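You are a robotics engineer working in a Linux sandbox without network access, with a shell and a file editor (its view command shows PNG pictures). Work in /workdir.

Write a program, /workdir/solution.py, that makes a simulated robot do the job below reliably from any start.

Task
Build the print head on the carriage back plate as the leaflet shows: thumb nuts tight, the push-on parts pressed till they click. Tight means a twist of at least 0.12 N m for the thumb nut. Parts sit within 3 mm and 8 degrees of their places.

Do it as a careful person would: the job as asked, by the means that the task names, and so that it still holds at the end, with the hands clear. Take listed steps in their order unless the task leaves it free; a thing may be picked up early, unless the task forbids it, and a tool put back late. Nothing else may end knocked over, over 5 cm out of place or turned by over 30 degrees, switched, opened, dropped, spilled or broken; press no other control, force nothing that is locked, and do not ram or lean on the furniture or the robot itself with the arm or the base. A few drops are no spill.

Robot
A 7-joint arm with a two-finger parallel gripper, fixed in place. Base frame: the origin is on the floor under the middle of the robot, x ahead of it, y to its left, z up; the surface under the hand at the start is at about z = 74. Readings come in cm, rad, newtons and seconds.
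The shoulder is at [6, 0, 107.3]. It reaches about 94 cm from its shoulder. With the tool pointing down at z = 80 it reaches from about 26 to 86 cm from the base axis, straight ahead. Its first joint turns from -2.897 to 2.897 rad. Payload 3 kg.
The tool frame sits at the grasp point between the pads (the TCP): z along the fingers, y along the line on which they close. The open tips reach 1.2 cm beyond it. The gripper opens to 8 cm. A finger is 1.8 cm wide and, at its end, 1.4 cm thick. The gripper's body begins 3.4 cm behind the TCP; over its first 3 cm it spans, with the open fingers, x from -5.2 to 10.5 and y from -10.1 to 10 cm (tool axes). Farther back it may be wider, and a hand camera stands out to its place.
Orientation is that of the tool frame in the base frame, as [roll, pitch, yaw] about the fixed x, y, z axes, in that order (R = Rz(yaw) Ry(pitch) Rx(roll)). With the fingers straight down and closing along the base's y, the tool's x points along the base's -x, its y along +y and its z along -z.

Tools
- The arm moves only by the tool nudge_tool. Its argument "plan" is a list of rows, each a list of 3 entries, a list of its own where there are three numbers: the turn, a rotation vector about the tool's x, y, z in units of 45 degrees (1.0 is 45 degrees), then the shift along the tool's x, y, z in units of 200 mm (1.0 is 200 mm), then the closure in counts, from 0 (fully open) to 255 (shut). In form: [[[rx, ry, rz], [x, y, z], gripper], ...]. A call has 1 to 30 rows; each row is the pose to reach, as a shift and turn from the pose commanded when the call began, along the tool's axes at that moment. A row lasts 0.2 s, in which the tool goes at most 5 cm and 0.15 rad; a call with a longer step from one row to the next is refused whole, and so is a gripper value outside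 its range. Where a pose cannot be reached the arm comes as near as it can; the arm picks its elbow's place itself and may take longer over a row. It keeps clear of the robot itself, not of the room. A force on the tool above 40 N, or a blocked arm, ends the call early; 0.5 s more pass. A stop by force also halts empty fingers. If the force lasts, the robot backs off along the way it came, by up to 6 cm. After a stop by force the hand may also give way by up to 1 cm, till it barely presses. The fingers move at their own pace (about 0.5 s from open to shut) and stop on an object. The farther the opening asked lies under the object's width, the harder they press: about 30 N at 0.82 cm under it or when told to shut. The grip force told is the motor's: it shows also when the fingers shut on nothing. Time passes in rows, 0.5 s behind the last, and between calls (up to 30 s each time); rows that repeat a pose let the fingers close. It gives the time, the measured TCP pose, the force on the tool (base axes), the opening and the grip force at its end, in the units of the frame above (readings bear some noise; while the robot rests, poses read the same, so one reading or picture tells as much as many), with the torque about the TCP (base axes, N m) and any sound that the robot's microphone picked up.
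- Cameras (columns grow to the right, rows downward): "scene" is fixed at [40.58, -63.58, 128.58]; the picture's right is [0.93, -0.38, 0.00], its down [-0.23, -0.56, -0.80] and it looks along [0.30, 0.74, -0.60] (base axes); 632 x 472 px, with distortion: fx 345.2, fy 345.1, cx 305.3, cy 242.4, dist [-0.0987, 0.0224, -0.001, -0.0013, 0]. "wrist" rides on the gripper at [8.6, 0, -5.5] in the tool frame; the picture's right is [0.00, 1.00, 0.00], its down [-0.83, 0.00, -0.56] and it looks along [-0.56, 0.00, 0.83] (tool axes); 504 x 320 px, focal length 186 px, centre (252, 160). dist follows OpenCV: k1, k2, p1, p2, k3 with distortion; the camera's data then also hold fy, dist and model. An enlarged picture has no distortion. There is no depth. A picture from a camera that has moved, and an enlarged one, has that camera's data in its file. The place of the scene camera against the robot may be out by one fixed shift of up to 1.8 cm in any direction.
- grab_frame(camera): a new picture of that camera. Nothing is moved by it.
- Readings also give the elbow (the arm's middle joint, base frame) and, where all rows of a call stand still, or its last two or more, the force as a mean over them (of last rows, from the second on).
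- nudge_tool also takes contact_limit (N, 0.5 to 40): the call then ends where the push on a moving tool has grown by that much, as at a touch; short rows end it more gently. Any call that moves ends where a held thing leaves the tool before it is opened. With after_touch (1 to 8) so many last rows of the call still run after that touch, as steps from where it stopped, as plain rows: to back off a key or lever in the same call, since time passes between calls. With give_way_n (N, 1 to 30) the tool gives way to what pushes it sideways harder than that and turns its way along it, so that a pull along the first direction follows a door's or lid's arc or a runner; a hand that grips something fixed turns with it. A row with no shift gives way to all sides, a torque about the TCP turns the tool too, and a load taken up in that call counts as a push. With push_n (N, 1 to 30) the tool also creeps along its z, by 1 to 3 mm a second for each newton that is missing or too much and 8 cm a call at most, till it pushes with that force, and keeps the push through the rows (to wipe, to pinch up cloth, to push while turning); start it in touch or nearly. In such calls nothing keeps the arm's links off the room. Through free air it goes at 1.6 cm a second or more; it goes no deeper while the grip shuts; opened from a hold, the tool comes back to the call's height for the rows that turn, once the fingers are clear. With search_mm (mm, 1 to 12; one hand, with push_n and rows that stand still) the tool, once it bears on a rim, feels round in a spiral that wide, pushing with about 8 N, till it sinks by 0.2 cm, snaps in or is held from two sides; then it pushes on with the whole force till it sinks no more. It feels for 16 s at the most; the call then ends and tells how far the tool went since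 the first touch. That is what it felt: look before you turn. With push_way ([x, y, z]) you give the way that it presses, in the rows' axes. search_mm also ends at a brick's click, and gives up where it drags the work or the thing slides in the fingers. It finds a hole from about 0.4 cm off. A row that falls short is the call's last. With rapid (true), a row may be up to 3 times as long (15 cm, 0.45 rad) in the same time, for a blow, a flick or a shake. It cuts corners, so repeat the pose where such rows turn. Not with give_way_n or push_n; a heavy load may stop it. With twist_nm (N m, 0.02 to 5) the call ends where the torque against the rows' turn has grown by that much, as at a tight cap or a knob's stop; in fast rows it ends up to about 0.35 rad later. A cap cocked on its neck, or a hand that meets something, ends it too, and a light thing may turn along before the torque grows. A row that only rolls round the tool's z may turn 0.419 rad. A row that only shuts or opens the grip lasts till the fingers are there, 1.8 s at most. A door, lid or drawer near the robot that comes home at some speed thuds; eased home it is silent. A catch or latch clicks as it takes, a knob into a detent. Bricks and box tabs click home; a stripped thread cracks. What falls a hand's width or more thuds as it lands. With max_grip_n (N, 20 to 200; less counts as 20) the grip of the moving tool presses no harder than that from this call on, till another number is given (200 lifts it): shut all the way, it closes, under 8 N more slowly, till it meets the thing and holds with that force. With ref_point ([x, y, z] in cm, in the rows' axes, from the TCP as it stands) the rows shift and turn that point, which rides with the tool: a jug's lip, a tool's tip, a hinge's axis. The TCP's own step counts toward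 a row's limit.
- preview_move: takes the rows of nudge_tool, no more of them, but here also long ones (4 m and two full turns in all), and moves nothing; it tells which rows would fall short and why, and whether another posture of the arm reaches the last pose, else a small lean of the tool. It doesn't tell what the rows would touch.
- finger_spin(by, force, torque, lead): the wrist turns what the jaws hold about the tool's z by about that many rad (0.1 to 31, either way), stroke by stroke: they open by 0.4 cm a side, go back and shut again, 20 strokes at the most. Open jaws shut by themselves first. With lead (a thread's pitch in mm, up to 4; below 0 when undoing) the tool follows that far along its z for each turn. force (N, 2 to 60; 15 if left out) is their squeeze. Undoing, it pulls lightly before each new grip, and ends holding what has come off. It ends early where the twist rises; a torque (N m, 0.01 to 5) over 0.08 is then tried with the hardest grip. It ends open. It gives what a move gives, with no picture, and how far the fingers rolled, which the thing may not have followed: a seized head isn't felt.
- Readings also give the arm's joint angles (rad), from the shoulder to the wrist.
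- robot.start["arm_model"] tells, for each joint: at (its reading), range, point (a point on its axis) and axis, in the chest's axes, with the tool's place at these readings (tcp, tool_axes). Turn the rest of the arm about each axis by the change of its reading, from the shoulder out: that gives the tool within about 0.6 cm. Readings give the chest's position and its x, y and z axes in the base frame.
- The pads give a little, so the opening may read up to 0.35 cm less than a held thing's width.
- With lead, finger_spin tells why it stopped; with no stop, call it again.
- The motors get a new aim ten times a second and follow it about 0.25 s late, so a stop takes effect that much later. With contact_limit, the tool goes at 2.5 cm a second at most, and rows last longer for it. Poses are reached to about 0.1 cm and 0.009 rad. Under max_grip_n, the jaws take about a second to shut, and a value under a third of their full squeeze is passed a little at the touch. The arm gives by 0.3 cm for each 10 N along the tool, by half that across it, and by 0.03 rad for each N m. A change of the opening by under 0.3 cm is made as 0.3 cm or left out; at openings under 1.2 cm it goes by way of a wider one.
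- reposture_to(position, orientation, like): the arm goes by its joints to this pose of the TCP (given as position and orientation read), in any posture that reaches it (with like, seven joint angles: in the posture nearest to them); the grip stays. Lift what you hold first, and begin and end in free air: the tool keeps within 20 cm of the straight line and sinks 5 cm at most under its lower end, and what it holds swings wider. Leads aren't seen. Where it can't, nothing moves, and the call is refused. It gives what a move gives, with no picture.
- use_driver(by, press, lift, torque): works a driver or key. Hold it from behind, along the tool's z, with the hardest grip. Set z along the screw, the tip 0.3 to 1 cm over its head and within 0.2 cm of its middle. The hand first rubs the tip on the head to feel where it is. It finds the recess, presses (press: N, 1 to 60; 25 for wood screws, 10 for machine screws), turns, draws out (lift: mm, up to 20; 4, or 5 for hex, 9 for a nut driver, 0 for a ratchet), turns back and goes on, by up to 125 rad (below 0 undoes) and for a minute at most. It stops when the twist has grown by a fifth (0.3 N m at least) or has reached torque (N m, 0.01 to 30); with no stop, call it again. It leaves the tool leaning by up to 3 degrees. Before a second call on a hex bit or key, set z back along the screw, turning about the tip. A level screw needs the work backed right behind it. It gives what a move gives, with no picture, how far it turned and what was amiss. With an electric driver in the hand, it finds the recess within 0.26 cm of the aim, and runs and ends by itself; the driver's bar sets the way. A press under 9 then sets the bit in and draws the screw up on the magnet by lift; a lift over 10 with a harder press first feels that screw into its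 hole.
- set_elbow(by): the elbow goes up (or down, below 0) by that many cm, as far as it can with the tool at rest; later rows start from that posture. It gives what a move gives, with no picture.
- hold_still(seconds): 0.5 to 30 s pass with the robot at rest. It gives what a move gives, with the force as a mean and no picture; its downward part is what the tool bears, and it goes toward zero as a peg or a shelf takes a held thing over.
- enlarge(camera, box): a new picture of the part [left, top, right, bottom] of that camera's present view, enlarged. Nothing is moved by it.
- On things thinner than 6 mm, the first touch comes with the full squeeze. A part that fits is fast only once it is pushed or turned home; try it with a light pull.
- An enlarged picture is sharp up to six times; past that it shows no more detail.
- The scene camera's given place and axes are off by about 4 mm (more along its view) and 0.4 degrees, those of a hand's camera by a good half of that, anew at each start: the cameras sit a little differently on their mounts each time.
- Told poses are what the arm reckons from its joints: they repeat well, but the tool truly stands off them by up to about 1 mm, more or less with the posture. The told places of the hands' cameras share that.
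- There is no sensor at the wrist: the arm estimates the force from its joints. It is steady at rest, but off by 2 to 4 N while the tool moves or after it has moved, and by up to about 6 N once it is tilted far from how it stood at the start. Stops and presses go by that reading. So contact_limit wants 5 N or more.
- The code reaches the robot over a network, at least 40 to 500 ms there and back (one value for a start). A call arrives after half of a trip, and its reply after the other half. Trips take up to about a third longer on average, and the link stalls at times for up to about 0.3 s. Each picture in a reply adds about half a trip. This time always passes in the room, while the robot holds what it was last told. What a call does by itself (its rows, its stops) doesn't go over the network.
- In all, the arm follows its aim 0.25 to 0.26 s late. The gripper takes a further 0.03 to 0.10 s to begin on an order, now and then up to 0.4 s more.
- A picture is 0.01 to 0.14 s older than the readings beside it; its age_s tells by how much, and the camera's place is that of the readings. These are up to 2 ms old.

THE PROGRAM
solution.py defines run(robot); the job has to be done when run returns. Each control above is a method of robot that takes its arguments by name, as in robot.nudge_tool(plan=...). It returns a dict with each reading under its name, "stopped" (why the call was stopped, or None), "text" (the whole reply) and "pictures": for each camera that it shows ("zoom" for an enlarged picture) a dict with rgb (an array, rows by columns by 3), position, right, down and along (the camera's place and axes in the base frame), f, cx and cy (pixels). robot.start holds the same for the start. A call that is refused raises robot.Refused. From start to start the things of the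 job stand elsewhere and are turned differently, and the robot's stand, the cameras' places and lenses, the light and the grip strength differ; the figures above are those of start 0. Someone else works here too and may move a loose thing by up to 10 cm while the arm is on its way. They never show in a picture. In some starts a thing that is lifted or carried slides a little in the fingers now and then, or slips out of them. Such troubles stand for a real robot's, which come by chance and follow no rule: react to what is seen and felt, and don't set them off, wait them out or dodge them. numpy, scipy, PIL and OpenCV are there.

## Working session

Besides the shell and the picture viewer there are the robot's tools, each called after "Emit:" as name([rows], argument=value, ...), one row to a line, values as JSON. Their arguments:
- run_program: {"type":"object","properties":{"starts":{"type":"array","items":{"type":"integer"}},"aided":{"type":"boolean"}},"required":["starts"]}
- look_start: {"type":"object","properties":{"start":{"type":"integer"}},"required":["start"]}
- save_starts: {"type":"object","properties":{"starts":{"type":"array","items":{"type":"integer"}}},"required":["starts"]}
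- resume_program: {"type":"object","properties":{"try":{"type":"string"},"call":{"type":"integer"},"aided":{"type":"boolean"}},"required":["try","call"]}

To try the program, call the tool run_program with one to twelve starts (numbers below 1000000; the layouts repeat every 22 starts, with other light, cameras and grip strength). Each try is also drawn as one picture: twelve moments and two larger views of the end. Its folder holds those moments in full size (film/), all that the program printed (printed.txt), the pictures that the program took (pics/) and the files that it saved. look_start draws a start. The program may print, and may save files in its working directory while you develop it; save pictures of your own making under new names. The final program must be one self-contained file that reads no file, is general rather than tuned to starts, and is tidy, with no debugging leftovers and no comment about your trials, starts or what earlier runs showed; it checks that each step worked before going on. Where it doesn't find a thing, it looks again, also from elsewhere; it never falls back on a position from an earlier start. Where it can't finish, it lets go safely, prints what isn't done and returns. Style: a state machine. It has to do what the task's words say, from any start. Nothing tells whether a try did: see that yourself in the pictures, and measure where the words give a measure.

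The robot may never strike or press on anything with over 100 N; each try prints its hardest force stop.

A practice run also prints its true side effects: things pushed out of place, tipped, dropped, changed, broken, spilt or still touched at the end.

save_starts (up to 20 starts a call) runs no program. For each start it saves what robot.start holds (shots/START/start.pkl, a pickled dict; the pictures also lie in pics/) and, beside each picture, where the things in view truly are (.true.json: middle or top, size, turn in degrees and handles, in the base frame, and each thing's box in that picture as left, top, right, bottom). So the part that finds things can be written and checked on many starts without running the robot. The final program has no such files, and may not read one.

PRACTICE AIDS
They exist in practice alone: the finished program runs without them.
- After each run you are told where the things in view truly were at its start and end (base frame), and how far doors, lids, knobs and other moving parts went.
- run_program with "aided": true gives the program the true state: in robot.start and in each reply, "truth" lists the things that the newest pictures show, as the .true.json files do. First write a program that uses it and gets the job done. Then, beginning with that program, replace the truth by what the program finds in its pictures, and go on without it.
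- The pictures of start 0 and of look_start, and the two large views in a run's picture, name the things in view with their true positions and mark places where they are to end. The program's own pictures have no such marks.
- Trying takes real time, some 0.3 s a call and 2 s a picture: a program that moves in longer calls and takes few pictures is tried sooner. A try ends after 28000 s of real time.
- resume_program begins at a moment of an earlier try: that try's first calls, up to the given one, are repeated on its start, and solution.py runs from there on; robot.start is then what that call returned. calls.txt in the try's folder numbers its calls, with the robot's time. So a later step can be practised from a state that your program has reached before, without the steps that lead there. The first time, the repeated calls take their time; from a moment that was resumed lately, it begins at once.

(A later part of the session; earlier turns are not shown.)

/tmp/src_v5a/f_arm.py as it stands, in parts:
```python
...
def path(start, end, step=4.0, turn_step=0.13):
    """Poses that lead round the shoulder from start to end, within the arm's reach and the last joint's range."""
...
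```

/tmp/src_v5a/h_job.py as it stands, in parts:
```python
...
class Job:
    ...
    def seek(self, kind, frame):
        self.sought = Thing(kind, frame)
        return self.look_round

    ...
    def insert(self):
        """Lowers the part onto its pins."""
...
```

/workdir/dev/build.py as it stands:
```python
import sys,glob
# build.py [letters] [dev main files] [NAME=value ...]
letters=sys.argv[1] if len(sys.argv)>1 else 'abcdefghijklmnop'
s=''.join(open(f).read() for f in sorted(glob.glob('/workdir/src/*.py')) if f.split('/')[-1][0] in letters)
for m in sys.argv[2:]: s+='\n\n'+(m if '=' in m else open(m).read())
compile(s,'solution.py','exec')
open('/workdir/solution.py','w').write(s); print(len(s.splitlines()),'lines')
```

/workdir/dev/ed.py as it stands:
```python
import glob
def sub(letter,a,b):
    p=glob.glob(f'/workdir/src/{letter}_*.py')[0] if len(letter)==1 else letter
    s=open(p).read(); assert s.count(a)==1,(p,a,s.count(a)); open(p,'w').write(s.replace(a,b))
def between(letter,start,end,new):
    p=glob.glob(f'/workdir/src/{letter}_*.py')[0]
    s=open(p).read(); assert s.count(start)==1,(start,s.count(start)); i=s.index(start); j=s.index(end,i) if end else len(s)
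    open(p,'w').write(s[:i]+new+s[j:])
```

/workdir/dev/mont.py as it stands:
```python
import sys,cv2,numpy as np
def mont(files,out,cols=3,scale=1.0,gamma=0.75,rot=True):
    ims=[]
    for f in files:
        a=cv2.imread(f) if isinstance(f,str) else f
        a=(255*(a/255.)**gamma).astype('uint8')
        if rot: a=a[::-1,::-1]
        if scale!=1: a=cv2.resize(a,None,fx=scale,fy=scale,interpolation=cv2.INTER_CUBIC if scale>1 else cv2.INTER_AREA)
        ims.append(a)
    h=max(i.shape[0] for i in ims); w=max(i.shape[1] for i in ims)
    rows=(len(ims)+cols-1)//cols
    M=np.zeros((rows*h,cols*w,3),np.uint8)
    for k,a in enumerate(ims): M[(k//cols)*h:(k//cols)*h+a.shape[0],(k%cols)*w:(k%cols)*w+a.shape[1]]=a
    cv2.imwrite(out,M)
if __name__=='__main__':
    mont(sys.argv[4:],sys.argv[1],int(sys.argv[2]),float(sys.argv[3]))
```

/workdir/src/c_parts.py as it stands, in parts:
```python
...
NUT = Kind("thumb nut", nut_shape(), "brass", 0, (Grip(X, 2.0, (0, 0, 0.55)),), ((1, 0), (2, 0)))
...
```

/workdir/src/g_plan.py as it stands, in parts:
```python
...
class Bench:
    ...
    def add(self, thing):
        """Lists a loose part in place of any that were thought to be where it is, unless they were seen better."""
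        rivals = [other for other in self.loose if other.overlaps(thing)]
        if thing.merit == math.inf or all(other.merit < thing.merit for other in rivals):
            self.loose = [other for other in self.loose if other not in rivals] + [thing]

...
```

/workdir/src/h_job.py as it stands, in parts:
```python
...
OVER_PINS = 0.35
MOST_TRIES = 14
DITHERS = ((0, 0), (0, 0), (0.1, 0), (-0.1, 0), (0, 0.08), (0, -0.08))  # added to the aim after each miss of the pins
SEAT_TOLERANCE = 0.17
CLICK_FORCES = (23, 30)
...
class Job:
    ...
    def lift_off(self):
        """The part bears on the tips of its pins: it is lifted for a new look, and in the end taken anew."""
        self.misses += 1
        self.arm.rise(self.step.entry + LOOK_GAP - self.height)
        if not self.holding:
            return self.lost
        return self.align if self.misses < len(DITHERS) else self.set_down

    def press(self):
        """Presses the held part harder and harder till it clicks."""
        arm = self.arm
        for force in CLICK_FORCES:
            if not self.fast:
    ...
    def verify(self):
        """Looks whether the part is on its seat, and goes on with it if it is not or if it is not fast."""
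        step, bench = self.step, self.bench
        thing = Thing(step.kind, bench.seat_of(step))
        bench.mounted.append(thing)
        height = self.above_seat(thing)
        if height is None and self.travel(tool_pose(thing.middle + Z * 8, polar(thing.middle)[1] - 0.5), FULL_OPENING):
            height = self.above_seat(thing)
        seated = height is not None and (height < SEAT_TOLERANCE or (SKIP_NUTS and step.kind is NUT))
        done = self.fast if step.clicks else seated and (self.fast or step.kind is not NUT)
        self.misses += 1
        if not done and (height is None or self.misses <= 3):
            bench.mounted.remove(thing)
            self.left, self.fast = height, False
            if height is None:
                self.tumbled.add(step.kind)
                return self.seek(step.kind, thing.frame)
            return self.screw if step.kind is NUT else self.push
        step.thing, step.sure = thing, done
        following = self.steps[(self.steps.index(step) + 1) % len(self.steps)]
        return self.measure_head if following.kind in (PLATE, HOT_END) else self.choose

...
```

```bash
cd /workdir; cp -r src /tmp/src_v5b; for r in runs/024_*; do echo "== $r"; grep -E "LOST|back off|gone|examine|likely|nudge|no room|lies otherwise|push |!|survey|drag" $r/log.txt | grep -v "snap" | cut -c1-220; done
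```

```text
== runs/024_start10
53 gone spacer [22.32 67.02 74.50] 0.44
53 gone clamp [12.94 71.93 74.47] 0.36
67 survey 20 missing [] early []
181 push touch [-.02 .00 .01 .002 -.002 .003]  row 15: touch
184 push 14 [-.01 .02 -.00 .002 -.002 .003] [.00 -2.60 4.60]  
196 ! stopped in row 2: the held thing left the tool; the commanded pose is now the measured one
196 LOST wheel [-4.93 76.04 79.88] rel [-13.43 15.60 5.83] from [-4.92 76.04 75.35]  row 2: the held thing left the tool
205 likely wheel [-4.70 75.60 74.30 3.40 84.00 81.50 4.30 86.10 78.80 2.80 82.80 83.00 5.50 88.50 75.80]
216 examine wheel [-4.73 75.64 74.30] 0.76 0.54 [-4.84 75.92 74.53] [.01 .00 1.00] 74.02 #46 #47 #48
260 push touch [.01 .03 .24 -.004 -.003 .001]  row 15: touch
263 push 14 [.01 .05 .22 -.001 -.003 .001] [1.90 -3.00 6.50]  
305 push touch [.01 -.01 1.78 -.000 .000 -.001]  row 10: touch
308 push 14 [.01 .00 1.78 -.000 .000 -.001] [-.30 -4.20 5.10]  
687 ! stopped in row 3: the held thing left the tool; the commanded pose is now the measured one
687 LOST thumb nut [23.62 56.18 80.40] rel [15.05 -4.36 6.36] from [28.63 54.51 75.75]  row 3: the held thing left the tool
== runs/024_start14
59 survey 20 missing [] early []
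140 push touch [-.00 -.03 -.01 .002 -.001 -.002]  
142 push 14 [.01 .00 -.01 -.000 -.001 -.002] [.20 -2.30 5.00]  
239 push touch [-.04 .06 1.77 .002 -.002 .001]  row 10: touch
242 push 14 [.11 .05 .26 .001 -.004 -.001] [.10 -1.70 5.40]  
270 push touch [.04 .01 .25 -.004 -.002 -.004]  row 15: touch
273 push 14 [.03 .02 .24 -.003 -.006 -.004] [.50 -.50 6.00]  
745 push touch [.10 .04 .72 .002 -.000 -.002]  row 13: touch
747 push 14 [.10 .03 .69 .004 -.002 -.002] [.20 -2.50 5.50]  
757 push touch [.07 -.01 .74 -.006 -.002 -.002]  row 14: touch
759 push 14 [.08 -.00 .71 -.006 -.004 -.002] [.90 -3.10 5.90]  
774 gone spacer [68.92 21.59 74.50] 0.00
774 likely hot end [58.40 21.50 80.00]
785 examine hot end [58.38 21.48 80.00] 0.82 0.82 [61.25 21.61 79.64] [.01 .15 .99] 78.03 #113 #114 #115
== runs/024_start15
45 survey 20 missing [] early []
215 nudge 3.04 [.06 .01 3.04 .004 -.005 .002] [.10 .10 3.90]  
== runs/024_start16
50 survey 20 missing [] early []
130 push touch [.03 -.02 2.52 .003 -.000 .002]  row 9: touch
133 push 14 [-.01 .03 .00 .003 -.000 .002] [-1.50 .80 1.40]  
== runs/024_start17
46 survey 20 missing [] early []
182 nudge 3.07 [.05 .02 3.07 .005 -.001 -.002] [-.40 -2.50 4.80]  
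233 nudge 2.24 [.02 .00 2.24 .002 .001 -.001] [-.70 -1.50 -.90]  
283 nudge 2.24 [-.01 -.03 2.24 .004 -.001 -.001] [-1.50 -1.30 .60]  
== runs/024_start18
36 gone spacer [52.28 25.61 74.50] 0.42
59 gone clamp [70.63 53.07 76.24] 0.29
75 survey 20 missing [] early []
104 push touch [-.02 .03 2.55 -.002 -.000 -.001]  row 8: touch
107 push 14 [.02 -.03 .35 -.000 -.001 -.003] [-.20 .30 .90]  
134 push touch [.07 .01 2.56 .002 -.002 .001]  row 8: touch
137 push 14 [.06 .02 1.38 .002 -.002 .001] [.10 1.50 -.30]  
251 push touch [.03 .05 1.74 -.002 -.001 -.004]  row 10: touch
254 push 14 [-.02 .02 .21 -.002 -.001 -.004] [-1.50 -.70 5.80]  
946 back off 4.87 [.05 -.05 .15 .001 .001 .003]  row 6: touch
```

View /workdir/runs/024_start18/film.png

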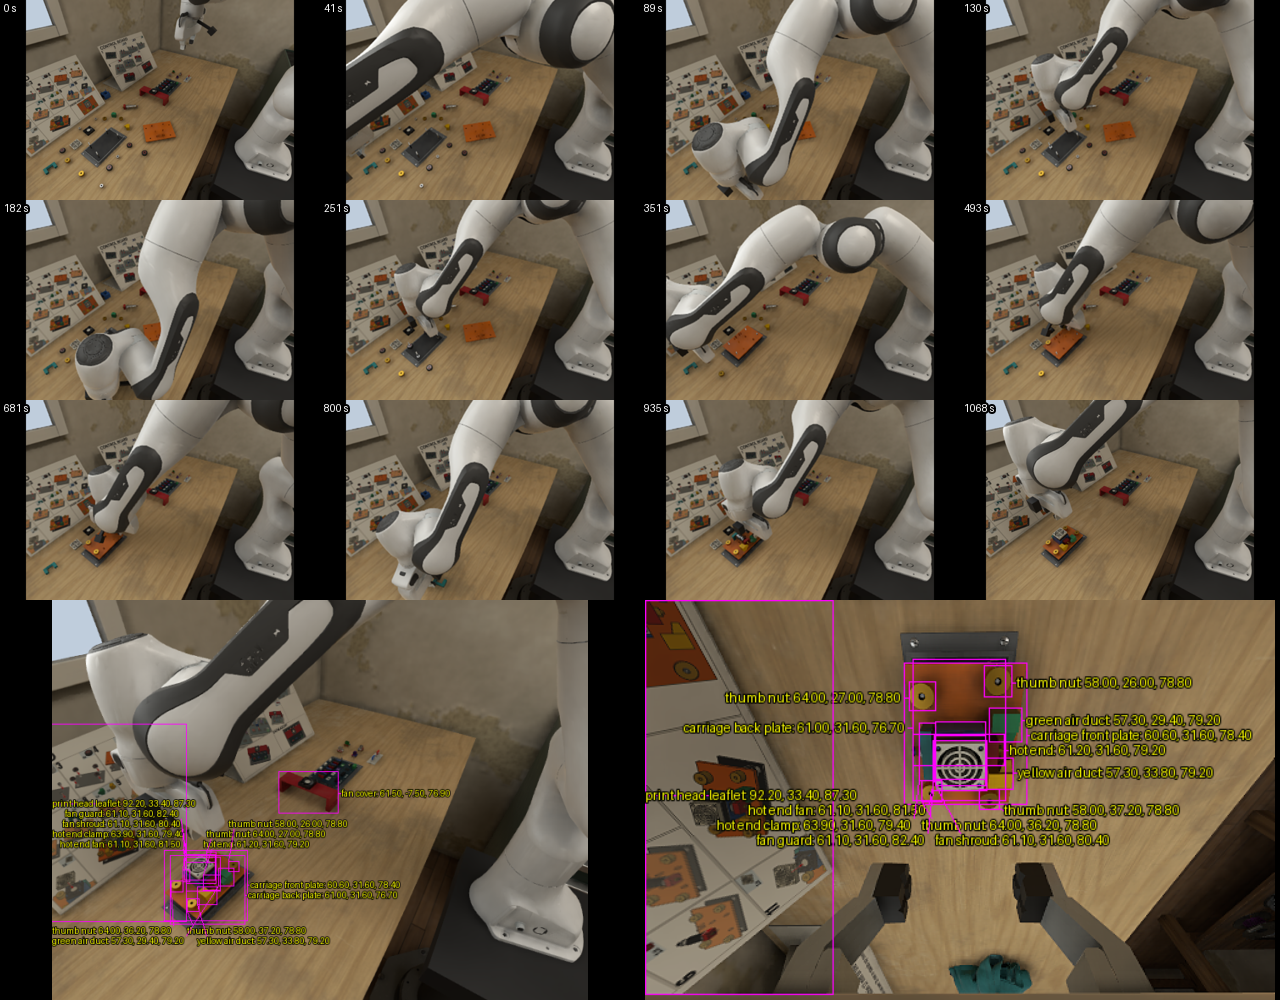

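```bash
cd /workdir; awk '$1>=715 && $1<=830' runs/024_start14/log.txt | cut -c1-230; echo; awk '$1>=935 && $1<=985' runs/024_start18/log.txt | cut -c1-230; echo; awk '$1>=285 && $1<=325' runs/024_start10/log.txt | cut -c1-230;  echo; awk '$1>=92 && $1<=150' runs/024_start18/log.txt | cut -c1-230
```

```text
716 gripped 2.05 43.00 [-.04 .01 -.00 .004 .000 -.000]
720 held 0.82 [-.15 -.00 .10 -.000 -.014 .000] [.02 .01 .00] #96
722 set down [54.49 -.48 75.79] False 1.62 0.02 [1.40 -1.10 .20] [.01 .01 1.00]
724 approach hot end [54.32 -.47 75.08] seat [-.00 -.00 1.00] -0.01 0.00 0 1.40
726 close look 0.82 [-.13 -.03 -.01 -.000 .001 -.001] #97
730 gripped 2.13 43.10 [.03 .01 -.08 .002 -.002 -.001]
733 held 0.83 [-.05 .01 .03 .000 -.000 -.002] [.04 .02 .00] #98
733 base front plate 0.89 [101.00] [.07 -.04 -.01 .000 .000 .002] #99
734 over [-.02 -.03 -.06 -.001 .001 .002]
738 lower 0.14 of 1.30 [.08 .06 .14 .001 -.009 .000] [-.50 -2.20 6.40]  
740 base front plate 0.73 [425.00] [-.08 .02 -.02 .000 .000 .006] #100
740 CHECK hot end 0.58 [753.00] [.11 .05 .30 -.007 -.008 .002] #101
745 push touch [.10 .04 .72 .002 -.000 -.002]  row 13: touch
747 push 14 [.10 .03 .69 .004 -.002 -.002] [.20 -2.50 5.50]  
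749 base front plate 0.76 [548.00] [.05 -.00 -.00 .000 .000 -.001] #102
749 CHECK hot end 0.52 [788.00] [.00 .04 .22 .002 -.005 -.008] #103
751 base front plate 0.74 [574.00] [-.02 .03 -.01 .000 .000 -.001] #104
751 CHECK hot end 0.59 [821.00] [-.06 .04 .43 .002 -.023 -.016] #105
757 push touch [.07 -.01 .74 -.006 -.002 -.002]  row 14: touch
759 push 14 [.08 -.00 .71 -.006 -.004 -.002] [.90 -3.10 5.90]  
761 base front plate 0.73 [550.00] [.01 .02 .01 .000 .000 .001] #106
761 CHECK hot end 0.53 [778.00] [.10 .04 .25 .006 .013 -.011] #107
763 base front plate 0.74 [577.00] [-.00 -.00 -.01 -.000 .000 .000] #108
763 CHECK hot end 0.54 [827.00] [.11 .04 .44 .008 .026 -.021] #109
766 scan [61.18 21.58 79.16] [] [] #110
769 scan [56.52 19.76 79.16] [('spacer', [68.9, 21.6, 74.5], 0.6)] [] #111
774 gone spacer [68.92 21.59 74.50] 0.00
774 scan [65.84 23.41 79.16] [] [] #112
774 likely hot end [58.40 21.50 80.00]
785 examine hot end [58.38 21.48 80.00] 0.82 0.82 [61.25 21.61 79.64] [.01 .15 .99] 78.03 #113 #114 #115
785 approach hot end [61.25 21.61 79.64] shift [.01 .15 .99] -0.02 -0.49 0 1.00
804 close look 0.84 [.05 .00 .00 -.000 -.001 .004] #116
809 gripped 2.13 43.10 [.02 .02 .00 .000 -.002 -.005]
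812 held 0.77 [-.17 -.00 .03 -.001 -.013 .007] [.03 .01 .00] #117
815 set down [46.49 29.52 75.86] False 1.63 -0.04 [.20 -2.20 1.00] [.00 .01 1.00]
817 approach hot end [48.39 30.23 75.08] seat [-.00 -.00 1.00] 0.36 0.00 0 1.40
818 close look 0.83 [-.10 -.05 -.00 .000 -.000 -.004] #118
823 gripped 2.16 43.10 [.01 -.02 -.00 -.004 .002 .001]
826 held 0.82 [-.04 -.00 .02 .000 .003 .004] [.04 .02 .00] #119
826 base front plate 0.86 [106.00] [.07 .03 .00 .000 .000 .001] #120
827 over [-.02 -.05 .00 .002 -.003 -.004]

935 base front plate 0.97 [76.00] [.01 .05 .01 -.000 .000 .001] #115
935 CHECK green duct 0.97 [158.00] [-.01 -.04 .07 .001 .003 -.001] #116
935 approach shroud [86.89 7.31 76.28] shift [-.00 -.00 1.00] -0.12 0.49 0 0.20
942 close look 0.81 [.11 .07 -.07 .001 .001 -.003] #117
946 back off 4.87 [.05 -.05 .15 .001 .001 .003]  row 6: touch
950 scan [87.00 7.38 76.21] [('shroud', [86.9, 7.3, 76.3], 0.77)] [('spacer', [92.0, 13.0], 0.52), ('spacer', [100.0, -2.0], 0.51), ('spacer', [106.0, 2.0], 0.71)] #118
950 approach shroud [86.92 7.30 76.28] shift [.00 .00 1.00] -3.27 -0.63 0 0.20
961 close look 0.79 [.06 .09 -.00 -.000 .000 .003] #119
968 gripped 3.98 34.20 [.01 .01 .01 -.001 -.002 -.005]
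977 held 0.70 [-.01 -.04 .01 -.002 -.001 .007] [.02 .01 .00] #120
980 set down [60.48 13.49 76.93] False 1.79 -0.05 [-.40 1.70 3.10] [-.00 -.00 1.00]
982 approach shroud [58.75 13.49 76.28] seat [.00 .00 1.00] 1.55 0.00 0 1.40

286 close look 0.93 [.03 .10 .02 .002 .001 -.000] #63
291 gripped 2.29 27.20 [.01 .04 -.01 .002 .002 .000]
294 held 0.97 [.07 -.03 -.03 -.000 -.000 -.000] [.03 .02 .00] #64
294 base back plate 0.86 [84.00] [-.06 .18 -.00 -.000 .000 -.003] #65
295 over [-.06 .02 -.03 .002 -.001 .005]
298 lower 1.53 of 3.02 [.08 .00 1.53 .002 -.001 .003] [.30 -2.20 -.10]  row 13: touch
300 base back plate 0.62 [61.00] [.06 -.04 .00 .000 .000 -.003] #66
300 CHECK wheel 0.97 [271.00] [-.02 .09 1.47 .010 .011 -.000] #67
305 push touch [.01 -.01 1.78 -.000 .000 -.001]  row 10: touch
308 push 14 [.01 .00 1.78 -.000 .000 -.001] [-.30 -4.20 5.10]  
310 base back plate 0.83 [59.00] [.01 -.02 -.00 .000 -.000 -.001] #68
310 CHECK wheel 0.94 [253.00] [-.01 -.05 .02 .002 .003 .000] #69
310 approach wheel [-10.39 41.96 74.50] seat [-.00 -.00 1.00] 2.62 0.00 0 1.40
313 close look 0.93 [-.04 -.03 -.01 -.000 .000 .000] #70
317 gripped 2.29 26.50 [.00 -.01 .00 -.002 -.001 .003]
321 held 0.96 [.04 -.02 -.08 -.000 .003 -.000] [.03 .02 .00] #71
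321 base back plate 0.94 [48.00] [-.03 -.04 -.00 .000 -.000 .000] #72
322 over [.02 .06 .07 -.003 -.005 .002]

92 held 1.00 [.00 -.02 -.01 .000 .002 -.000] [.05 .04 .01] #15
92 base back plate 0.87 [52.00] [-.05 .15 -.00 -.000 -.000 .000] #16
93 over [.05 -.05 -.07 -.001 .004 -.001]
97 lower 2.54 of 4.02 [.06 -.05 2.54 -.000 .001 -.003] [.70 .30 2.30]  row 13: touch
100 base back plate 0.55 [64.00] [.05 -.09 -.00 -.000 -.000 -.000] #17
100 CHECK spacer 0.86 [95.00] [.06 -.06 2.53 -.004 -.000 -.000] #18
104 push touch [-.02 .03 2.55 -.002 -.000 -.001]  row 8: touch
107 push 14 [.02 -.03 .35 -.000 -.001 -.003] [-.20 .30 .90]  
109 base back plate 0.89 [64.00] [.07 -.08 -.00 -.000 -.000 .000] #19
109 CHECK spacer 0.70 [96.00] [-.05 -.10 .14 .003 .003 -.000] #20
109 approach spacer [76.50 23.79 74.50] seat [.00 -.00 1.00] 0.52 0.00 0 1.00
114 close look 0.73 [.04 -.18 .00 .000 -.000 -.000] #21
118 gripped 1.09 34.10 [.02 .00 -.01 -.008 .000 .003]
122 held 0.98 [.05 -.01 .00 .000 .002 -.000] [.05 .04 .01] #22
122 base back plate 0.96 [48.00] [-.03 -.05 .00 -.000 -.000 .000] #23
124 over [-.04 .07 -.04 -.001 -.004 -.001]
127 lower 2.54 of 4.02 [.12 -.01 2.54 -.001 -.004 -.001] [-.70 2.20 2.00]  row 14: touch
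130 base back plate 0.61 [64.00] [.04 -.04 -.00 .000 -.000 -.001] #24
130 CHECK spacer 0.96 [92.00] [.05 -.00 2.53 .001 .001 -.000] #25
134 push touch [.07 .01 2.56 .002 -.002 .001]  row 8: touch
137 push 14 [.06 .02 1.38 .002 -.002 .001] [.10 1.50 -.30]  
139 base back plate 0.91 [64.00] [.02 .03 -.00 -.000 -.000 .000] #26
139 CHECK spacer 0.82 [62.00] [-.02 .04 -.06 .011 -.004 -.000] #27
139 approach spacer [52.12 32.50 74.50] seat [-.00 -.00 1.00] 0.26 0.00 0 1.00
144 close look 0.61 [.13 -.04 .00 .000 -.000 -.000] #28
149 gripped 1.04 33.70 [.02 .05 .01 .002 -.002 -.000]
```

```bash
cd /workdir; for r in runs/02[0-4]_*; do [ -f $r/log.txt ] && awk -v r=${r#runs/} '/approach hot end.*seat/{f=1; s=r" "$8} f&&/ (held|base|lower|CHECK)/{ $1=""; sub(/#[0-9]+/,""); gsub(/front plate|hot end/,""); s=s" |"$0} f&&/CHECK/{print s; f=0}' $r/log.txt; done | sed 's/\[[0-9]*\.00\]//g; s/of 1.30//' | cut -c1-330
```

```text
020_start11 seat | held 0.83 [.01 .01 -.01 .000 .000 .000] [.04 .02 .00]  | base  0.86  [-.01 -.01 -.01 .000 .000 -.000]  | lower 0.06  [.07 .01 .06 -.000 .000 -.004] [-1.50 -.40 3.60] | base  0.84  [.00 .02 .00 .000 .000 -.002]  | CHECK  0.79  [.08 .01 .07 -.003 -.012 -.002] 
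020_start2 seat | held 0.87 [.00 .01 -.03 .000 -.001 -.006] [.03 .01 .00]  | base  0.90  [-.04 -.02 -.02 .000 .000 .001]  | lower -0.00  [.03 .00 -.00 -.001 .002 .005] [.10 -.80 4.60] | base  0.91  [-.00 -.01 -.03 -.000 -.000 .001]  | CHECK  0.85  [.00 -.01 -.03 .006 -.001 .004] 
020_start5 seat | held 0.85 [.03 .01 -.04 .000 -.001 -.003] [.03 .01 .00]  | base  0.87  [.01 .05 .00 .000 -.000 .002]  | lower 0.02  [.04 .01 .02 -.002 -.002 .003] [-1.10 .90 5.70] | base  0.85  [.01 -.00 .01 -.000 -.000 .003]  | CHECK  0.82  [.08 .05 .06 .002 -.013 -.001] 
020_start7 seat | held 0.86 [-.04 -.01 -.01 .000 -.001 .000] [.03 .01 .00]  | base  0.85  [-.02 .05 -.02 -.000 -.000 .003]  | lower 0.02  [-.00 .03 .02 .000 -.001 -.000] [1.40 1.00 2.90] | base  0.85  [-.01 -.03 -.03 -.000 -.000 .001]  | CHECK  0.80  [-.00 .05 -.00 .000 -.003 -.001] 
020_start8 seat | held 0.81 [-.03 -.01 .02 .000 -.002 -.000] [.02 .01 .00]  | base  0.85  [.01 -.06 -.01 -.000 .000 .001]  | lower -0.03  [.01 .07 -.03 -.000 .002 .002] [.20 1.00 .50] | base  0.84  [-.06 .10 -.03 .000 .000 .001]  | CHECK  0.87  [-.00 .00 -.05 -.003 -.001 .003] 
021_start10 seat | held 0.84 [-.02 -.01 -.00 .001 -.003 .001] [.04 .01 .00]  | base  0.89  [.03 .02 -.02 -.000 .000 .004]  | lower 0.16  [.00 .03 .16 .011 .001 .001] [.20 -1.40 4.40] | base  0.80  [-.01 .04 .03 -.000 .000 -.000]  | CHECK  0.81  [.00 -.04 .09 -.004 .003 .006] 
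021_start12 seat | held 0.78 [.02 -.03 -.06 -.000 -.000 -.007] [.01 .01 .00]  | base  0.83  [-.08 -.02 -.02 .000 .000 .006]  | lower -0.01  [.04 .02 -.01 -.000 -.001 -.003] [-3.50 -.60 4.20] | base  0.71  [-.03 -.02 -.05 .000 -.000 -.002]  | CHECK  0.81  [.02 -.00 -.08 .001 -.005 .002] 
021_start13 seat | held 0.84 [-.03 -.01 -.02 .000 -.001 -.000] [.03 .01 .00]  | base  0.92  [-.00 -.11 -.03 -.000 .000 .001]  | lower -0.04  [-.02 -.02 -.04 -.000 -.001 -.003] [-1.20 .60 5.30] | base  0.89  [-.04 -.00 -.05 .000 .000 -.005]  | CHECK  0.88  [.04 -.05 -.10 -.002 -.002 .002] 
021_start14 seat | held 0.82 [.02 .00 .02 .000 .001 .000] [.04 .02 .00]  | base  0.85  [.07 .03 -.01 .000 .000 -.001]  | lower -0.01  [.00 -.08 -.01 .002 .001 -.001] [-1.10 -1.10 5.10] | base  0.85  [-.05 -.05 -.02 .000 .000 -.005]  | CHECK  0.85  [.10 -.04 -.07 -.005 -.006 .003] 
021_start9 seat | held 0.71 [-.34 .00 .08 -.001 .014 -.010] [.03 .01 .00]  | base  0.83  [.01 -.00 .00 .000 .000 .001]  | lower 0.10  [.02 .02 .10 .005 -.007 .002] [-1.30 -1.10 6.70] | base  0.75  [.02 -.03 -.03 -.000 .000 -.005]  | CHECK  0.62  [-.00 .04 .10 -.001 .002 .006] 
024_start10 seat | held 0.84 [-.12 -.01 -.01 .000 .002 -.000] [.04 .01 .00]  | base  0.84  [.03 .02 -.02 -.000 .000 .004]  | lower 0.01  [-.03 .09 .01 .001 .004 -.002] [.30 -2.50 3.60] | base  0.83  [-.01 .03 -.01 -.000 .000 -.001]  | CHECK  0.82  [-.03 .10 -.05 .007 .006 .002] 
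024_start14 seat | held 0.83 [-.05 .01 .03 .000 -.000 -.002] [.04 .02 .00]  | base  0.89  [.07 -.04 -.01 .000 .000 .002]  | lower 0.14  [.08 .06 .14 .001 -.009 .000] [-.50 -2.20 6.40] | base  0.73  [-.08 .02 -.02 .000 .000 .006]  | CHECK  0.58  [.11 .05 .30 -.007 -.008 .002] 
024_start14 seat | held 0.82 [-.04 -.00 .02 .000 .003 .004] [.04 .02 .00]  | base  0.86  [.07 .03 .00 .000 .000 .001]  | lower -0.02  [.02 .00 -.02 .003 -.003 -.002] [-1.10 -1.60 5.10] | base  0.86  [-.10 -.04 -.03 .000 .000 -.000]  | CHECK  0.85  [.00 .04 -.00 .004 .004 -.002] 
024_start15 seat | held 0.87 [.00 -.01 .02 .001 .003 -.003] [.03 .01 .00]  | base  0.86  [.01 -.02 -.02 -.000 .000 .001]  | lower -0.03  [-.02 -.04 -.03 -.001 -.001 .003] [-.90 -1.00 5.00] | base  0.90  [-.09 .02 -.04 .000 .000 -.001]  | CHECK  0.89  [-.09 -.05 -.00 -.006 .004 .006] 
024_start16 seat | held 0.84 [.01 .01 .00 .001 .003 .001] [.03 .01 .00]  | base  0.87  [.06 .00 .00 .000 .000 -.000]  | lower 0.00  [.01 .04 .00 -.001 .000 -.005] [-2.30 .20 6.90] | base  0.88  [-.05 -.02 -.01 .000 .000 .001]  | CHECK  0.87  [.00 .05 -.02 .002 .001 -.006] 
024_start17 seat | held 0.85 [.05 .01 -.01 .000 .003 -.003] [.03 .01 .00]  | base  0.91  [.01 -.02 -.02 .000 .000 -.001]  | lower 0.01  [.08 .00 .01 .005 .002 .001] [-3.00 -2.80 6.40] | base  0.89  [-.01 -.05 -.02 -.000 .000 -.003]  | CHECK  0.88  [.05 -.00 -.06 .002 .001 .005] 
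024_start18 seat | held 0.80 [.01 -.02 -.01 -.000 .002 -.006] [.01 .01 .00]  | base  0.82  [-.01 .07 -.03 -.000 -.000 .006]  | lower 0.02  [-.01 .01 .02 -.000 -.002 .004] [-1.80 .30 4.40] | base  0.78  [.01 -.01 .01 -.000 -.000 -.002]  | CHECK  0.84  [-.01 .00 .04 -.001 -.007 .006] 
```

```bash
cd /workdir; r=runs/024_start14; python3 dev/mont.py /tmp/m.png 3 1 $r/n098.jpg $r/n099.jpg $r/n101.jpg $r/n113.jpg $r/n114.jpg $r/n115.jpg
```

```text
(no output)
```

View /tmp/m.png

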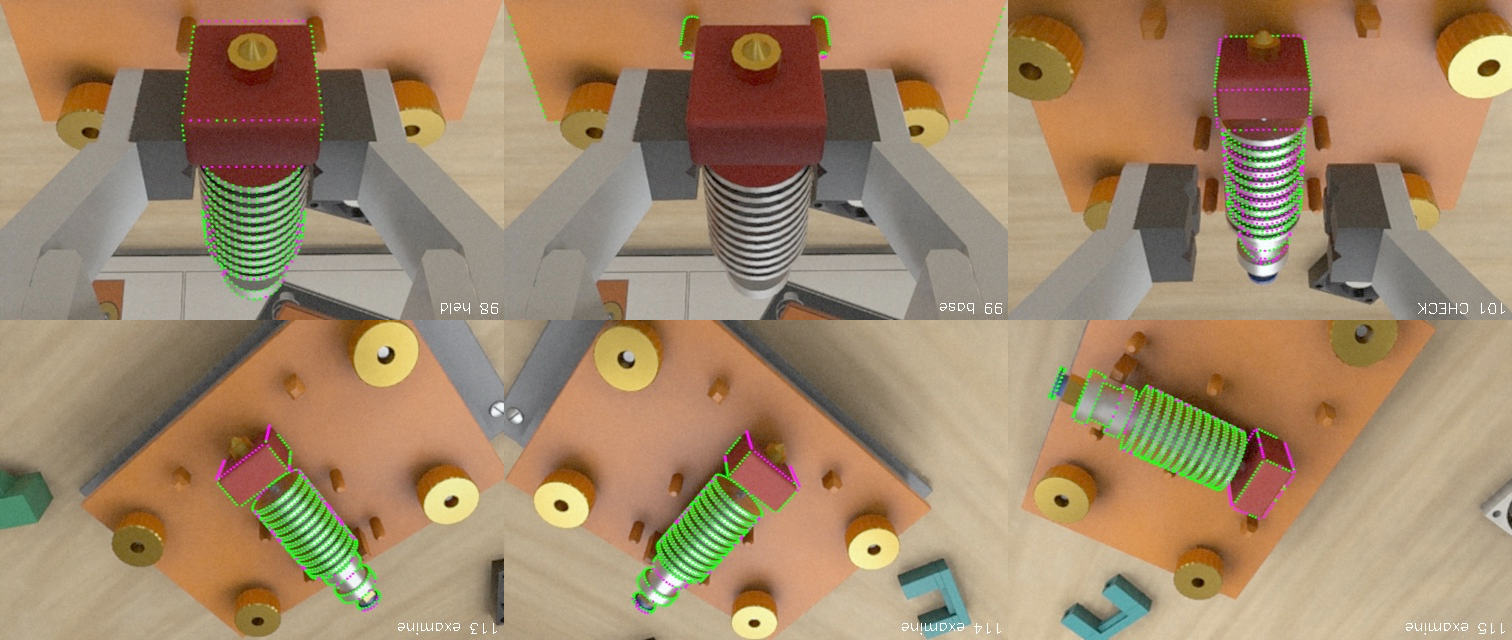

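```bash
cd /workdir; python3 - <<'E'
import sys; sys.path.insert(0,'dev')
from ed import *
between('h','''        self.misses += 1
        if not done and (height is None''','''        step.thing, step.sure = thing, done''','''        self.misses += 1
        astray = height is None or (self.misses > MOST_PUSHES and not seated and step.kind is not NUT)
        if not done and (astray or self.misses <= MOST_PUSHES):
            bench.mounted.remove(thing)
            self.left, self.fast = height, False
            if astray:
                self.tumbled.add(step.kind)
                return self.seek(step.kind, thing.frame)
            return self.screw if step.kind is NUT else self.push
''')
sub('h','MOST_TRIES = 14\n','MOST_TRIES = 14\nMOST_PUSHES = 3\n')
E
python3 dev/build.py abcdefgh dev/m_note.py SKIP_NUTS=True DROPS=0.35 ON_JIG=0.7
```

```text
2290 lines
```

Emit:
run_program(starts=[16,19,13,11], aided=true)

```text
start 16: the program ran to its end; ended at 690 s after 499 calls; force stops 0; side effects: none; picture: runs/025_start16/film.png
truly, at the start (base frame, cm): wheel spacer middle [45.0, 15.1, 74.5], turned 95.0 degrees; carriage wheel middle [44.3, 30.3, 74.5], turned 153.0 degrees; wheel spacer middle [77.1, 26.8, 74.5], turned 82.0 degrees; carriage wheel middle [49.8, 27.9, 74.5], turned -1.0 degrees; carriage wheel middle [44.2, 20.2, 74.5], turned 143.0 degrees; wheel spacer middle [60.0, 4.7, 74.5], turned 94.0 degrees; carriage wheel middle [69.7, 23.8, 74.5], turned 173.0 degrees; carriage front plate middle [44.8, 2.0, 75.4], turned 92.0 degrees; hot end middle [60.9, -8.0, 75.1], turned -44.0 degrees; hot end fan middle [71.1, 3.7, 74.5], turned -57.0 degrees; thumb nut middle [61.9, 31.2, 74.6], turned 58.0 degrees; thumb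 nut middle [72.5, 11.5, 74.6], turned 78.0 degrees; thumb nut middle [77.4, 32.6, 74.6], turned -19.0 degrees; thumb nut middle [47.4, 37.4, 74.6], turned 85.0 degrees; hot end clamp middle [69.0, -15.2, 74.5], turned 173.0 degrees; fan shroud middle [70.3, -3.7, 76.3], turned -62.0 degrees
truly, at the end (base frame, cm): carriage front plate middle [60.5, 16.6, 78.4], turned -90.0 degrees; hot end middle [61.1, 16.6, 79.2], turned -90.0 degrees; hot end fan middle [61.1, 16.6, 81.5], turned -90.0 degrees; thumb nut middle [64.0, 21.2, 79.3], turned -24.0 degrees; thumb nut middle [58.0, 11.0, 79.3], turned -12.0 degrees; thumb nut middle [58.0, 22.2, 79.3], turned -138.0 degrees; thumb nut middle [64.0, 12.0, 79.3], turned 146.0 degrees; hot end clamp middle [63.8, 16.6, 79.4], turned 90.0 degrees; fan shroud middle [61.0, 16.6, 80.4], turned -90.0 degrees; fan guard middle [61.0, 16.6, 82.4], turned 0.0 degrees; yellow air duct middle [57.2, 18.8, 79.2], turned -91.0 degrees; green air duct middle [57.2, 14.4, 79.2], turned -90.0 degrees; carriage back plate middle [61.0, 16.6, 76.7], turned -90.0 degrees; print head leaflet middle [92.2, 19.9, 87.3], turned -90.0 degrees; fan cover middle [61.5, -22.5, 76.9], turned -180.0 degrees
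The print head is built.
done 20 real 907 cpu 48

start 19: the program ran to its end; ended at 739 s after 460 calls; force stops 0; side effects: none; picture: runs/025_start19/film.png
truly, at the start (base frame, cm): wheel spacer middle [42.0, 23.1, 74.5], turned 147.0 degrees; carriage wheel middle [51.5, 18.6, 74.5], turned 128.0 degrees; wheel spacer middle [69.5, -6.8, 74.5], turned 27.0 degrees; carriage wheel middle [36.8, 23.8, 74.5], turned 132.0 degrees; wheel spacer middle [47.1, 12.5, 74.5], turned 173.0 degrees; carriage wheel middle [42.1, 27.5, 74.5], turned -147.0 degrees; wheel spacer middle [60.5, -10.7, 74.5], turned 73.0 degrees; carriage wheel middle [55.2, 27.6, 74.5], turned 125.0 degrees; carriage front plate middle [59.3, -1.1, 75.4], turned -91.0 degrees; hot end middle [70.3, 2.5, 75.1], turned -90.0 degrees; hot end fan middle [75.4, 19.5, 74.5], turned 103.0 degrees; thumb nut middle [42.0, 16.5, 74.6], turned 135.0 degrees; thumb nut middle [50.5, 28.1, 74.6], turned 69.0 degrees; thumb nut middle [71.0, 25.6, 74.6], turned -165.0 degrees; thumb nut middle [55.0, 34.3, 74.6], turned -44.0 degrees; hot end clamp middle [75.5, -9.0, 74.5], turned -35.0 degrees
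truly, at the end (base frame, cm): carriage wheel middle [58.0, 11.0, 76.5], turned 81.0 degrees; carriage wheel middle [58.1, 22.2, 76.5], turned -115.0 degrees; carriage front plate middle [60.6, 16.6, 78.4], turned -90.0 degrees; hot end middle [70.4, 2.5, 75.1], turned -90.0 degrees; hot end fan middle [75.4, 19.5, 74.5], turned 103.0 degrees; thumb nut middle [64.0, 21.2, 79.3], turned 22.0 degrees; thumb nut middle [58.0, 22.2, 79.3], turned -17.0 degrees; thumb nut middle [64.0, 12.0, 79.3], turned 90.0 degrees; thumb nut middle [53.5, 35.4, 75.0], turned 171.0 degrees; hot end clamp middle [75.5, -9.0, 74.5], turned -35.0 degrees; fan shroud middle [48.0, 5.7, 76.3], turned 82.0 degrees; fan guard middle [72.5, 35.7, 74.4], turned -17.0 degrees; yellow air duct middle [44.9, -15.9, 75.1], turned 110.0 degrees; green air duct middle [39.7, 3.5, 75.1], turned 65.0 degrees; carriage back plate middle [61.0, 16.6, 76.7], turned -90.0 degrees; print head leaflet middle [91.9, 16.5, 87.3], turned -90.0 degrees
Stopping: the thumb nut could not be fitted
Not fitted: thumb nut, hot end, clamp, yellow duct, green duct, shroud, fan, guard
done 12 real 727 cpu 63

start 13: the program ran to its end; ended at 1477 s after 902 calls; force stops 0; side effects: none; picture: runs/025_start13/film.png
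truly, at the start (base frame, cm): carriage wheel middle [62.6, 36.5, 74.5], turned 14.0 degrees; wheel spacer middle [47.3, 22.8, 74.5], turned 167.0 degrees; carriage wheel middle [56.9, 31.6, 74.5], turned -28.0 degrees; carriage wheel middle [71.7, 12.0, 74.5], turned -140.0 degrees; wheel spacer middle [46.9, 2.5, 74.5], turned -180.0 degrees; carriage wheel middle [51.5, 31.2, 74.5], turned 51.0 degrees; carriage front plate middle [38.6, 6.1, 75.4], turned -88.0 degrees; hot end middle [50.2, -14.4, 75.1], turned -70.0 degrees; hot end fan middle [60.9, 1.8, 74.5], turned -106.0 degrees; thumb nut middle [51.0, 19.4, 74.6], turned 18.0 degrees; thumb nut middle [53.1, 4.1, 74.6], turned -75.0 degrees; thumb nut middle [77.4, 9.9, 74.6], turned -13.0 degrees; hot end clamp middle [42.6, 24.8, 74.5], turned -76.0 degrees; fan shroud middle [69.3, -5.8, 76.3], turned 155.0 degrees; fan guard middle [74.0, 35.1, 74.4], turned 11.0 degrees; yellow air duct middle [66.9, -14.4, 75.1], turned -103.0 degrees
truly, at the end (base frame, cm): carriage front plate middle [60.5, 16.4, 78.4], turned -90.0 degrees; hot end middle [61.1, 16.3, 79.2], turned -90.0 degrees; hot end fan middle [60.9, 1.8, 74.5], turned -106.0 degrees; thumb nut middle [64.0, 11.8, 79.3], turned -26.0 degrees; thumb nut middle [64.0, 21.0, 79.3], turned -157.0 degrees; thumb nut middle [58.0, 22.1, 79.3], turned 158.0 degrees; thumb nut middle [58.0, 10.9, 79.3], turned 139.0 degrees; hot end clamp middle [56.6, 18.7, 78.6], turned -158.0 degrees; fan shroud middle [69.3, -5.8, 76.3], turned 155.0 degrees; fan guard middle [74.0, 35.1, 74.4], turned 11.0 degrees; yellow air duct middle [66.9, -14.4, 75.1], turned -103.0 degrees; green air duct middle [57.3, -5.4, 75.1], turned 9.0 degrees; carriage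 back plate middle [61.0, 16.5, 76.7], turned -90.0 degrees; print head leaflet middle [91.9, 16.5, 87.3], turned -90.0 degrees
Stopping: the hand does not get at the clamp
Not fitted: clamp, yellow duct, green duct, shroud, fan, guard
done 14 real 1361 cpu 173

start 11: the program ran to its end; ended at 1855 s after 1039 calls; force stops 0; side effects: none; picture: runs/025_start11/film.png
truly, at the start (base frame, cm): wheel spacer middle [56.5, 60.8, 74.5], turned 125.0 degrees; carriage wheel middle [62.1, 45.7, 74.5], turned 43.0 degrees; wheel spacer middle [39.4, 57.1, 74.5], turned 77.0 degrees; carriage wheel middle [34.6, 31.5, 74.5], turned -15.0 degrees; wheel spacer middle [46.2, 33.4, 74.5], turned -67.0 degrees; carriage wheel middle [24.1, 49.4, 74.5], turned 172.0 degrees; wheel spacer middle [53.2, 52.4, 74.5], turned -141.0 degrees; carriage wheel middle [51.1, 57.3, 74.5], turned -5.0 degrees; carriage front plate middle [59.8, 27.9, 75.4], turned -45.0 degrees; hot end middle [44.3, 25.2, 75.1], turned -145.0 degrees; hot end fan middle [43.0, 74.1, 74.5], turned -99.0 degrees; thumb nut middle [66.0, 42.4, 74.6], turned -109.0 degrees; thumb nut middle [40.8, 63.3, 74.6], turned 147.0 degrees; thumb nut middle [35.1, 42.3, 74.6], turned -90.0 degrees; thumb nut middle [29.1, 43.7, 74.6], turned -109.0 degrees; hot end clamp middle [58.2, 51.7, 74.5], turned -120.0 degrees
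truly, at the end (base frame, cm): carriage wheel middle [62.4, 45.6, 74.5], turned 43.0 degrees; carriage wheel middle [35.0, 32.5, 74.5], turned -11.0 degrees; carriage wheel middle [24.1, 49.4, 74.5], turned 172.0 degrees; carriage wheel middle [52.1, 59.4, 74.5], turned -13.0 degrees; carriage front plate middle [59.8, 27.9, 75.4], turned -45.0 degrees; hot end middle [45.1, 25.8, 75.1], turned -159.0 degrees; hot end fan middle [43.0, 74.1, 74.5], turned -99.0 degrees; thumb nut middle [66.0, 42.4, 74.6], turned -109.0 degrees; thumb nut middle [35.1, 42.3, 74.6], turned -90.0 degrees; thumb nut middle [29.1, 43.7, 74.6], turned -109.0 degrees; hot end clamp middle [58.2, 51.7, 74.5], turned -120.0 degrees; fan shroud middle [76.7, 34.0, 76.3], turned 67.0 degrees; fan guard middle [32.8, 55.9, 74.4], turned 154.0 degrees; yellow air duct middle [69.8, 33.0, 75.1], turned -45.0 degrees; green air duct middle [62.6, 14.5, 75.1], turned 178.0 degrees; print head leaflet middle [71.0, 66.0, 87.3], turned -45.0 degrees
Stopping: the hand does not get at the spacer
Not fitted: spacer, spacer, wheel, wheel, wheel, wheel, front plate, thumb nut, thumb nut, thumb nut, thumb nut, hot end, clamp, yellow duct, green duct, shroud, fan, guard
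done 2 real 1528 cpu 337
```

```bash
cd /workdir; for s in 16 19; do echo "== $s"; grep -E "LOST|back off|gone|examine|likely|no room|lies otherwise|survey|drag|approach.*(right|shift)" runs/025_start$s/log.txt | cut -c1-200 | head -60; done
```

```text
== 16
51 survey 20 missing [] early []
258 LOST thumb nut [63.96 11.99 81.37] rel [4.57 3.46 7.31] from [47.40 37.47 75.75]  injected drop
272 likely thumb nut [60.90 19.70 79.40 77.10 -1.30 74.30 75.90 -.70 75.80 72.00 1.40 80.90 70.80 2.00 82.40]
283 examine thumb nut [60.91 19.68 79.40] 0.81 0.75 [60.89 19.56 78.76] [-.05 -.01 1.00] 78.08 #71 #72 #73
283 approach thumb nut [60.89 19.56 78.76] shift [-.05 -.01 1.00] 2.62 0.38 0 0.20
341 LOST thumb nut [59.83 21.38 81.27] rel [-4.80 -.71 7.21] from [72.54 11.50 75.75]  injected drop
343 approach thumb nut [77.37 32.68 74.65] shift [.00 -.00 1.00] 0.52 0.14 0 1.40
375 approach thumb nut [67.83 13.73 75.00] shift [-.00 1.00 .00] 2.77 0.14 0.17 0.20
384 lies otherwise 0.88 [-1.35 .85 -.01 -.000 .000 -3.11] #91
384 approach thumb nut [67.59 13.87 75.00] shift [-.00 1.00 .00] -3.51 0.14 0.17 0.00
392 back off 3.41 [.19 -.02 .58 -.000 -.005 -.005]  
399 approach thumb nut [67.52 14.11 75.00] shift [.00 1.00 -.00] -0.34 -0.14 0.17 0.00
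418 approach thumb nut [46.50 18.55 75.00] right [-.00 1.00 -.00] 2.00 -0.87 0 1.40
479 approach clamp [68.73 -15.07 74.47] shift [.00 1.00 .00] 1.45 -0.28 0 1.40
501 approach clamp [58.58 -3.39 74.47] right [.00 1.00 -.00] -1.65 -0.87 0 1.00
556 approach yellow duct [76.72 -1.21 75.10] shift [-.00 .00 1.00] 0.05 0.00 0 1.40
646 LOST fan [71.16 3.79 83.42] rel [12.75 10.69 9.36] from [71.11 3.80 75.35]  injected drop
== 19
44 survey 20 missing [] early []
62 LOST spacer [64.06 21.09 81.36] rel [-4.60 3.55 7.37] from [69.59 -6.83 75.42]  injected drop
112 LOST spacer [64.10 12.05 81.29] rel [4.44 3.59 7.30] from [74.10 14.76 75.42]  injected drop
180 approach spacer [67.42 12.93 74.50] shift [.00 -.00 1.00] 0.00 -0.14 0 0.40
264 LOST wheel [63.99 11.90 81.31] rel [4.59 3.48 7.31] from [51.55 18.66 75.35]  injected drop
307 LOST wheel [54.91 23.83 81.00] rel [-7.33 -5.60 7.01] from [42.10 27.49 75.35]  injected drop
370 LOST front plate [59.31 -1.13 79.25] rel [17.63 -1.19 5.26] from [59.88 -1.18 76.37]  row 2: the held thing left the tool
385 LOST front plate [60.58 16.60 81.32] rel [-.10 .07 7.32] from [60.89 -1.47 76.37]  injected drop
402 likely front plate [60.70 4.50 74.30]
415 examine front plate [60.72 4.49 74.30] 0.71 0.99 [61.06 2.91 75.55] [-.04 .00 1.00] 73.94 #88 #89 #90
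415 approach front plate [61.06 2.91 75.55] shift [-.04 .00 1.00] 0.09 0.00 0 1.40
487 LOST thumb nut [64.08 21.14 81.25] rel [-4.65 3.56 7.26] from [50.57 28.03 75.75]  injected drop
532 LOST thumb nut [63.35 15.41 81.22] rel [1.08 2.84 7.22] from [54.97 34.34 75.75]  injected drop
563 lies otherwise 0.76 [.04 .17 1.31 3.14 .000 -.000] #117
566 lies otherwise 0.85 [.04 .18 1.31 3.14 .000 .000] #119
566 approach thumb nut [60.62 41.19 74.65] right [.00 .00 -1.00] 1.83 -0.87 0 1.00
572 lies otherwise 0.87 [.01 -.03 -1.30 -3.14 -.126 -.000] #121
576 lies otherwise 0.77 [.05 .17 1.31 3.14 .000 -.000] #123
576 approach thumb nut [60.59 41.19 74.65] right [.00 .00 -1.00] 1.83 -0.87 0 1.00
595 approach thumb nut [50.67 33.22 74.99] right [-.26 -.97 -.00] 1.41 -0.87 0 1.40
628 LOST thumb nut [58.15 22.25 81.30] rel [-5.76 -2.36 7.31] from [51.06 32.44 75.75]  injected drop
663 approach thumb nut [60.73 37.68 74.65] right [.00 .00 -1.00] 1.83 -0.87 0 1.40
672 lies otherwise 0.85 [.01 -.03 -1.30 -3.14 .126 -.000] #140
676 lies otherwise 0.81 [.08 .23 1.31 -3.14 -.000 -.000] #142
676 approach thumb nut [60.66 37.77 74.65] right [.00 .00 -1.00] 1.83 -0.87 0 1.40
679 lies otherwise 0.71 [.02 -.02 -1.30 -3.14 .000 -.000] #144
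683 lies otherwise 0.85 [.04 .17 1.31 3.14 .000 -.000] #146
683 approach thumb nut [60.69 37.76 74.65] right [.00 .00 -1.00] 1.83 -0.87 0 1.40
687 lies otherwise 0.87 [.01 -.03 -1.30 -3.14 .126 -.000] #148
690 lies otherwise 0.79 [.06 .20 1.31 3.14 .000 -.000] #150
690 approach thumb nut [60.71 37.68 74.65] right [.00 .00 -1.00] 1.83 -0.87 0 1.40
694 lies otherwise 0.81 [.01 -.03 -1.30 -3.14 -.000 -.000] #152
698 lies otherwise 0.84 [.05 .17 1.31 3.14 .000 -.000] #154
698 approach thumb nut [60.71 37.72 74.65] right [.00 .00 -1.00] 1.83 -0.87 0 1.40
701 lies otherwise 0.89 [.01 -.02 -1.30 -3.14 .000 -.000] #156
705 lies otherwise 0.81 [.06 .19 1.31 3.14 .000 -.000] #158
705 approach thumb nut [60.74 37.70 74.65] right [.00 .00 -1.00] 1.83 -0.87 0 1.40
709 lies otherwise 0.88 [.01 -.03 -1.30 -3.14 -.000 -.000] #160
713 lies otherwise 0.82 [.07 .21 1.31 -3.14 -.000 .000] #162
713 approach thumb nut [60.73 37.68 74.65] right [.00 .00 -1.00] 1.83 -0.87 0 1.40
732 approach thumb nut [54.66 35.25 74.99] right [-.26 -.96 -.00] 1.41 -0.87 0 1.40
735 lies otherwise 0.79 [-.45 .08 .01 .518 2.83 .002] #166
```

```bash
cd /workdir; r=runs/025_start19; awk '$1>=530 && $1<=600' $r/log.txt | cut -c1-200; python3 dev/mont.py /tmp/m.png 3 1 $r/n116.jpg $r/n117.jpg $r/n119.jpg $r/n120.jpg $r/n121.jpg $r/n166.jpg
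```

```text
532 LOST thumb nut [63.35 15.41 81.22] rel [1.08 2.84 7.22] from [54.97 34.34 75.75]  injected drop
534 scan [63.35 15.41 81.87] [('thumb nut', [60.8, 37.3, 74.6], 0.79)] [] #110
534 approach thumb nut [70.95 25.61 74.65] seat [-.00 -.00 1.00] 1.31 0.00 0 1.40
538 close look 0.94 [.09 -.02 .01 .001 -.000 -.000] #111
543 gripped 1.89 43.60 [-.04 -.00 -.04 -.002 .002 -.000]
546 held 0.99 [-.06 -.02 .03 -.000 -.009 -.000] [.04 .03 .01] #112
546 base back plate 1.00 [34.00] [.03 -.05 -.00 .000 -.000 -.000] #113
548 over [-.02 -.06 -.06 .000 .002 .005]
552 lower 0.49 of 0.92 [.02 .00 .49 .001 -.000 .005] [-.60 -.70 1.00]  row 12: touch
555 started 0.46 1.91 [.50 -.50 .20]  
557 base back plate 0.00 [.00] [-.24 -.24 .00 .000 .000 .000] #114
557 CHECK thumb nut 0.82 [140.00] [-.11 .02 .52 -.003 .003 -.000] #115
557 approach thumb nut [60.56 40.90 74.65] seat [.00 -.00 1.00] 1.31 0.00 0 1.00
563 close look 0.65 [.02 .12 -.01 .000 .000 .000] #116
563 lies otherwise 0.76 [.04 .17 1.31 3.14 .000 -.000] #117
563 approach thumb nut [60.79 37.32 74.65] seat [-.00 -.00 1.00] 1.31 0.00 0 1.40
566 close look 0.62 [-.10 .18 -.01 .000 .000 .000] #118
566 lies otherwise 0.85 [.04 .18 1.31 3.14 .000 .000] #119
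566 approach thumb nut [60.62 41.19 74.65] right [.00 .00 -1.00] 1.83 -0.87 0 1.00
572 close look 0.77 [-.02 .09 .00 -.000 -.000 .080] #120
572 lies otherwise 0.87 [.01 -.03 -1.30 -3.14 -.126 -.000] #121
572 approach thumb nut [60.60 41.25 74.65] seat [-.00 .00 1.00] 1.31 0.00 0 1.40
576 close look 0.65 [-.06 -.22 -.01 -.000 .000 .000] #122
576 lies otherwise 0.77 [.05 .17 1.31 3.14 .000 -.000] #123
576 approach thumb nut [60.59 41.19 74.65] right [.00 .00 -1.00] 1.83 -0.87 0 1.00
580 close look 0.86 [.04 .00 .00 -.000 -.000 -.080] #124
584 gripped 1.89 44.10 [.01 .01 -.05 .004 .004 -.000]
590 held 0.78 [.14 -.01 -.11 .000 -.002 .000] [.03 .02 .01] #125
593 set down [50.51 32.50 75.57] False 1.81 -0.07 [1.60 1.60 2.40] [-.25 -.94 -.24]
595 approach thumb nut [50.67 33.22 74.99] right [-.26 -.97 -.00] 1.41 -0.87 0 1.40
598 close look 0.85 [-.15 .00 -.00 .001 -.000 .013] #126
```

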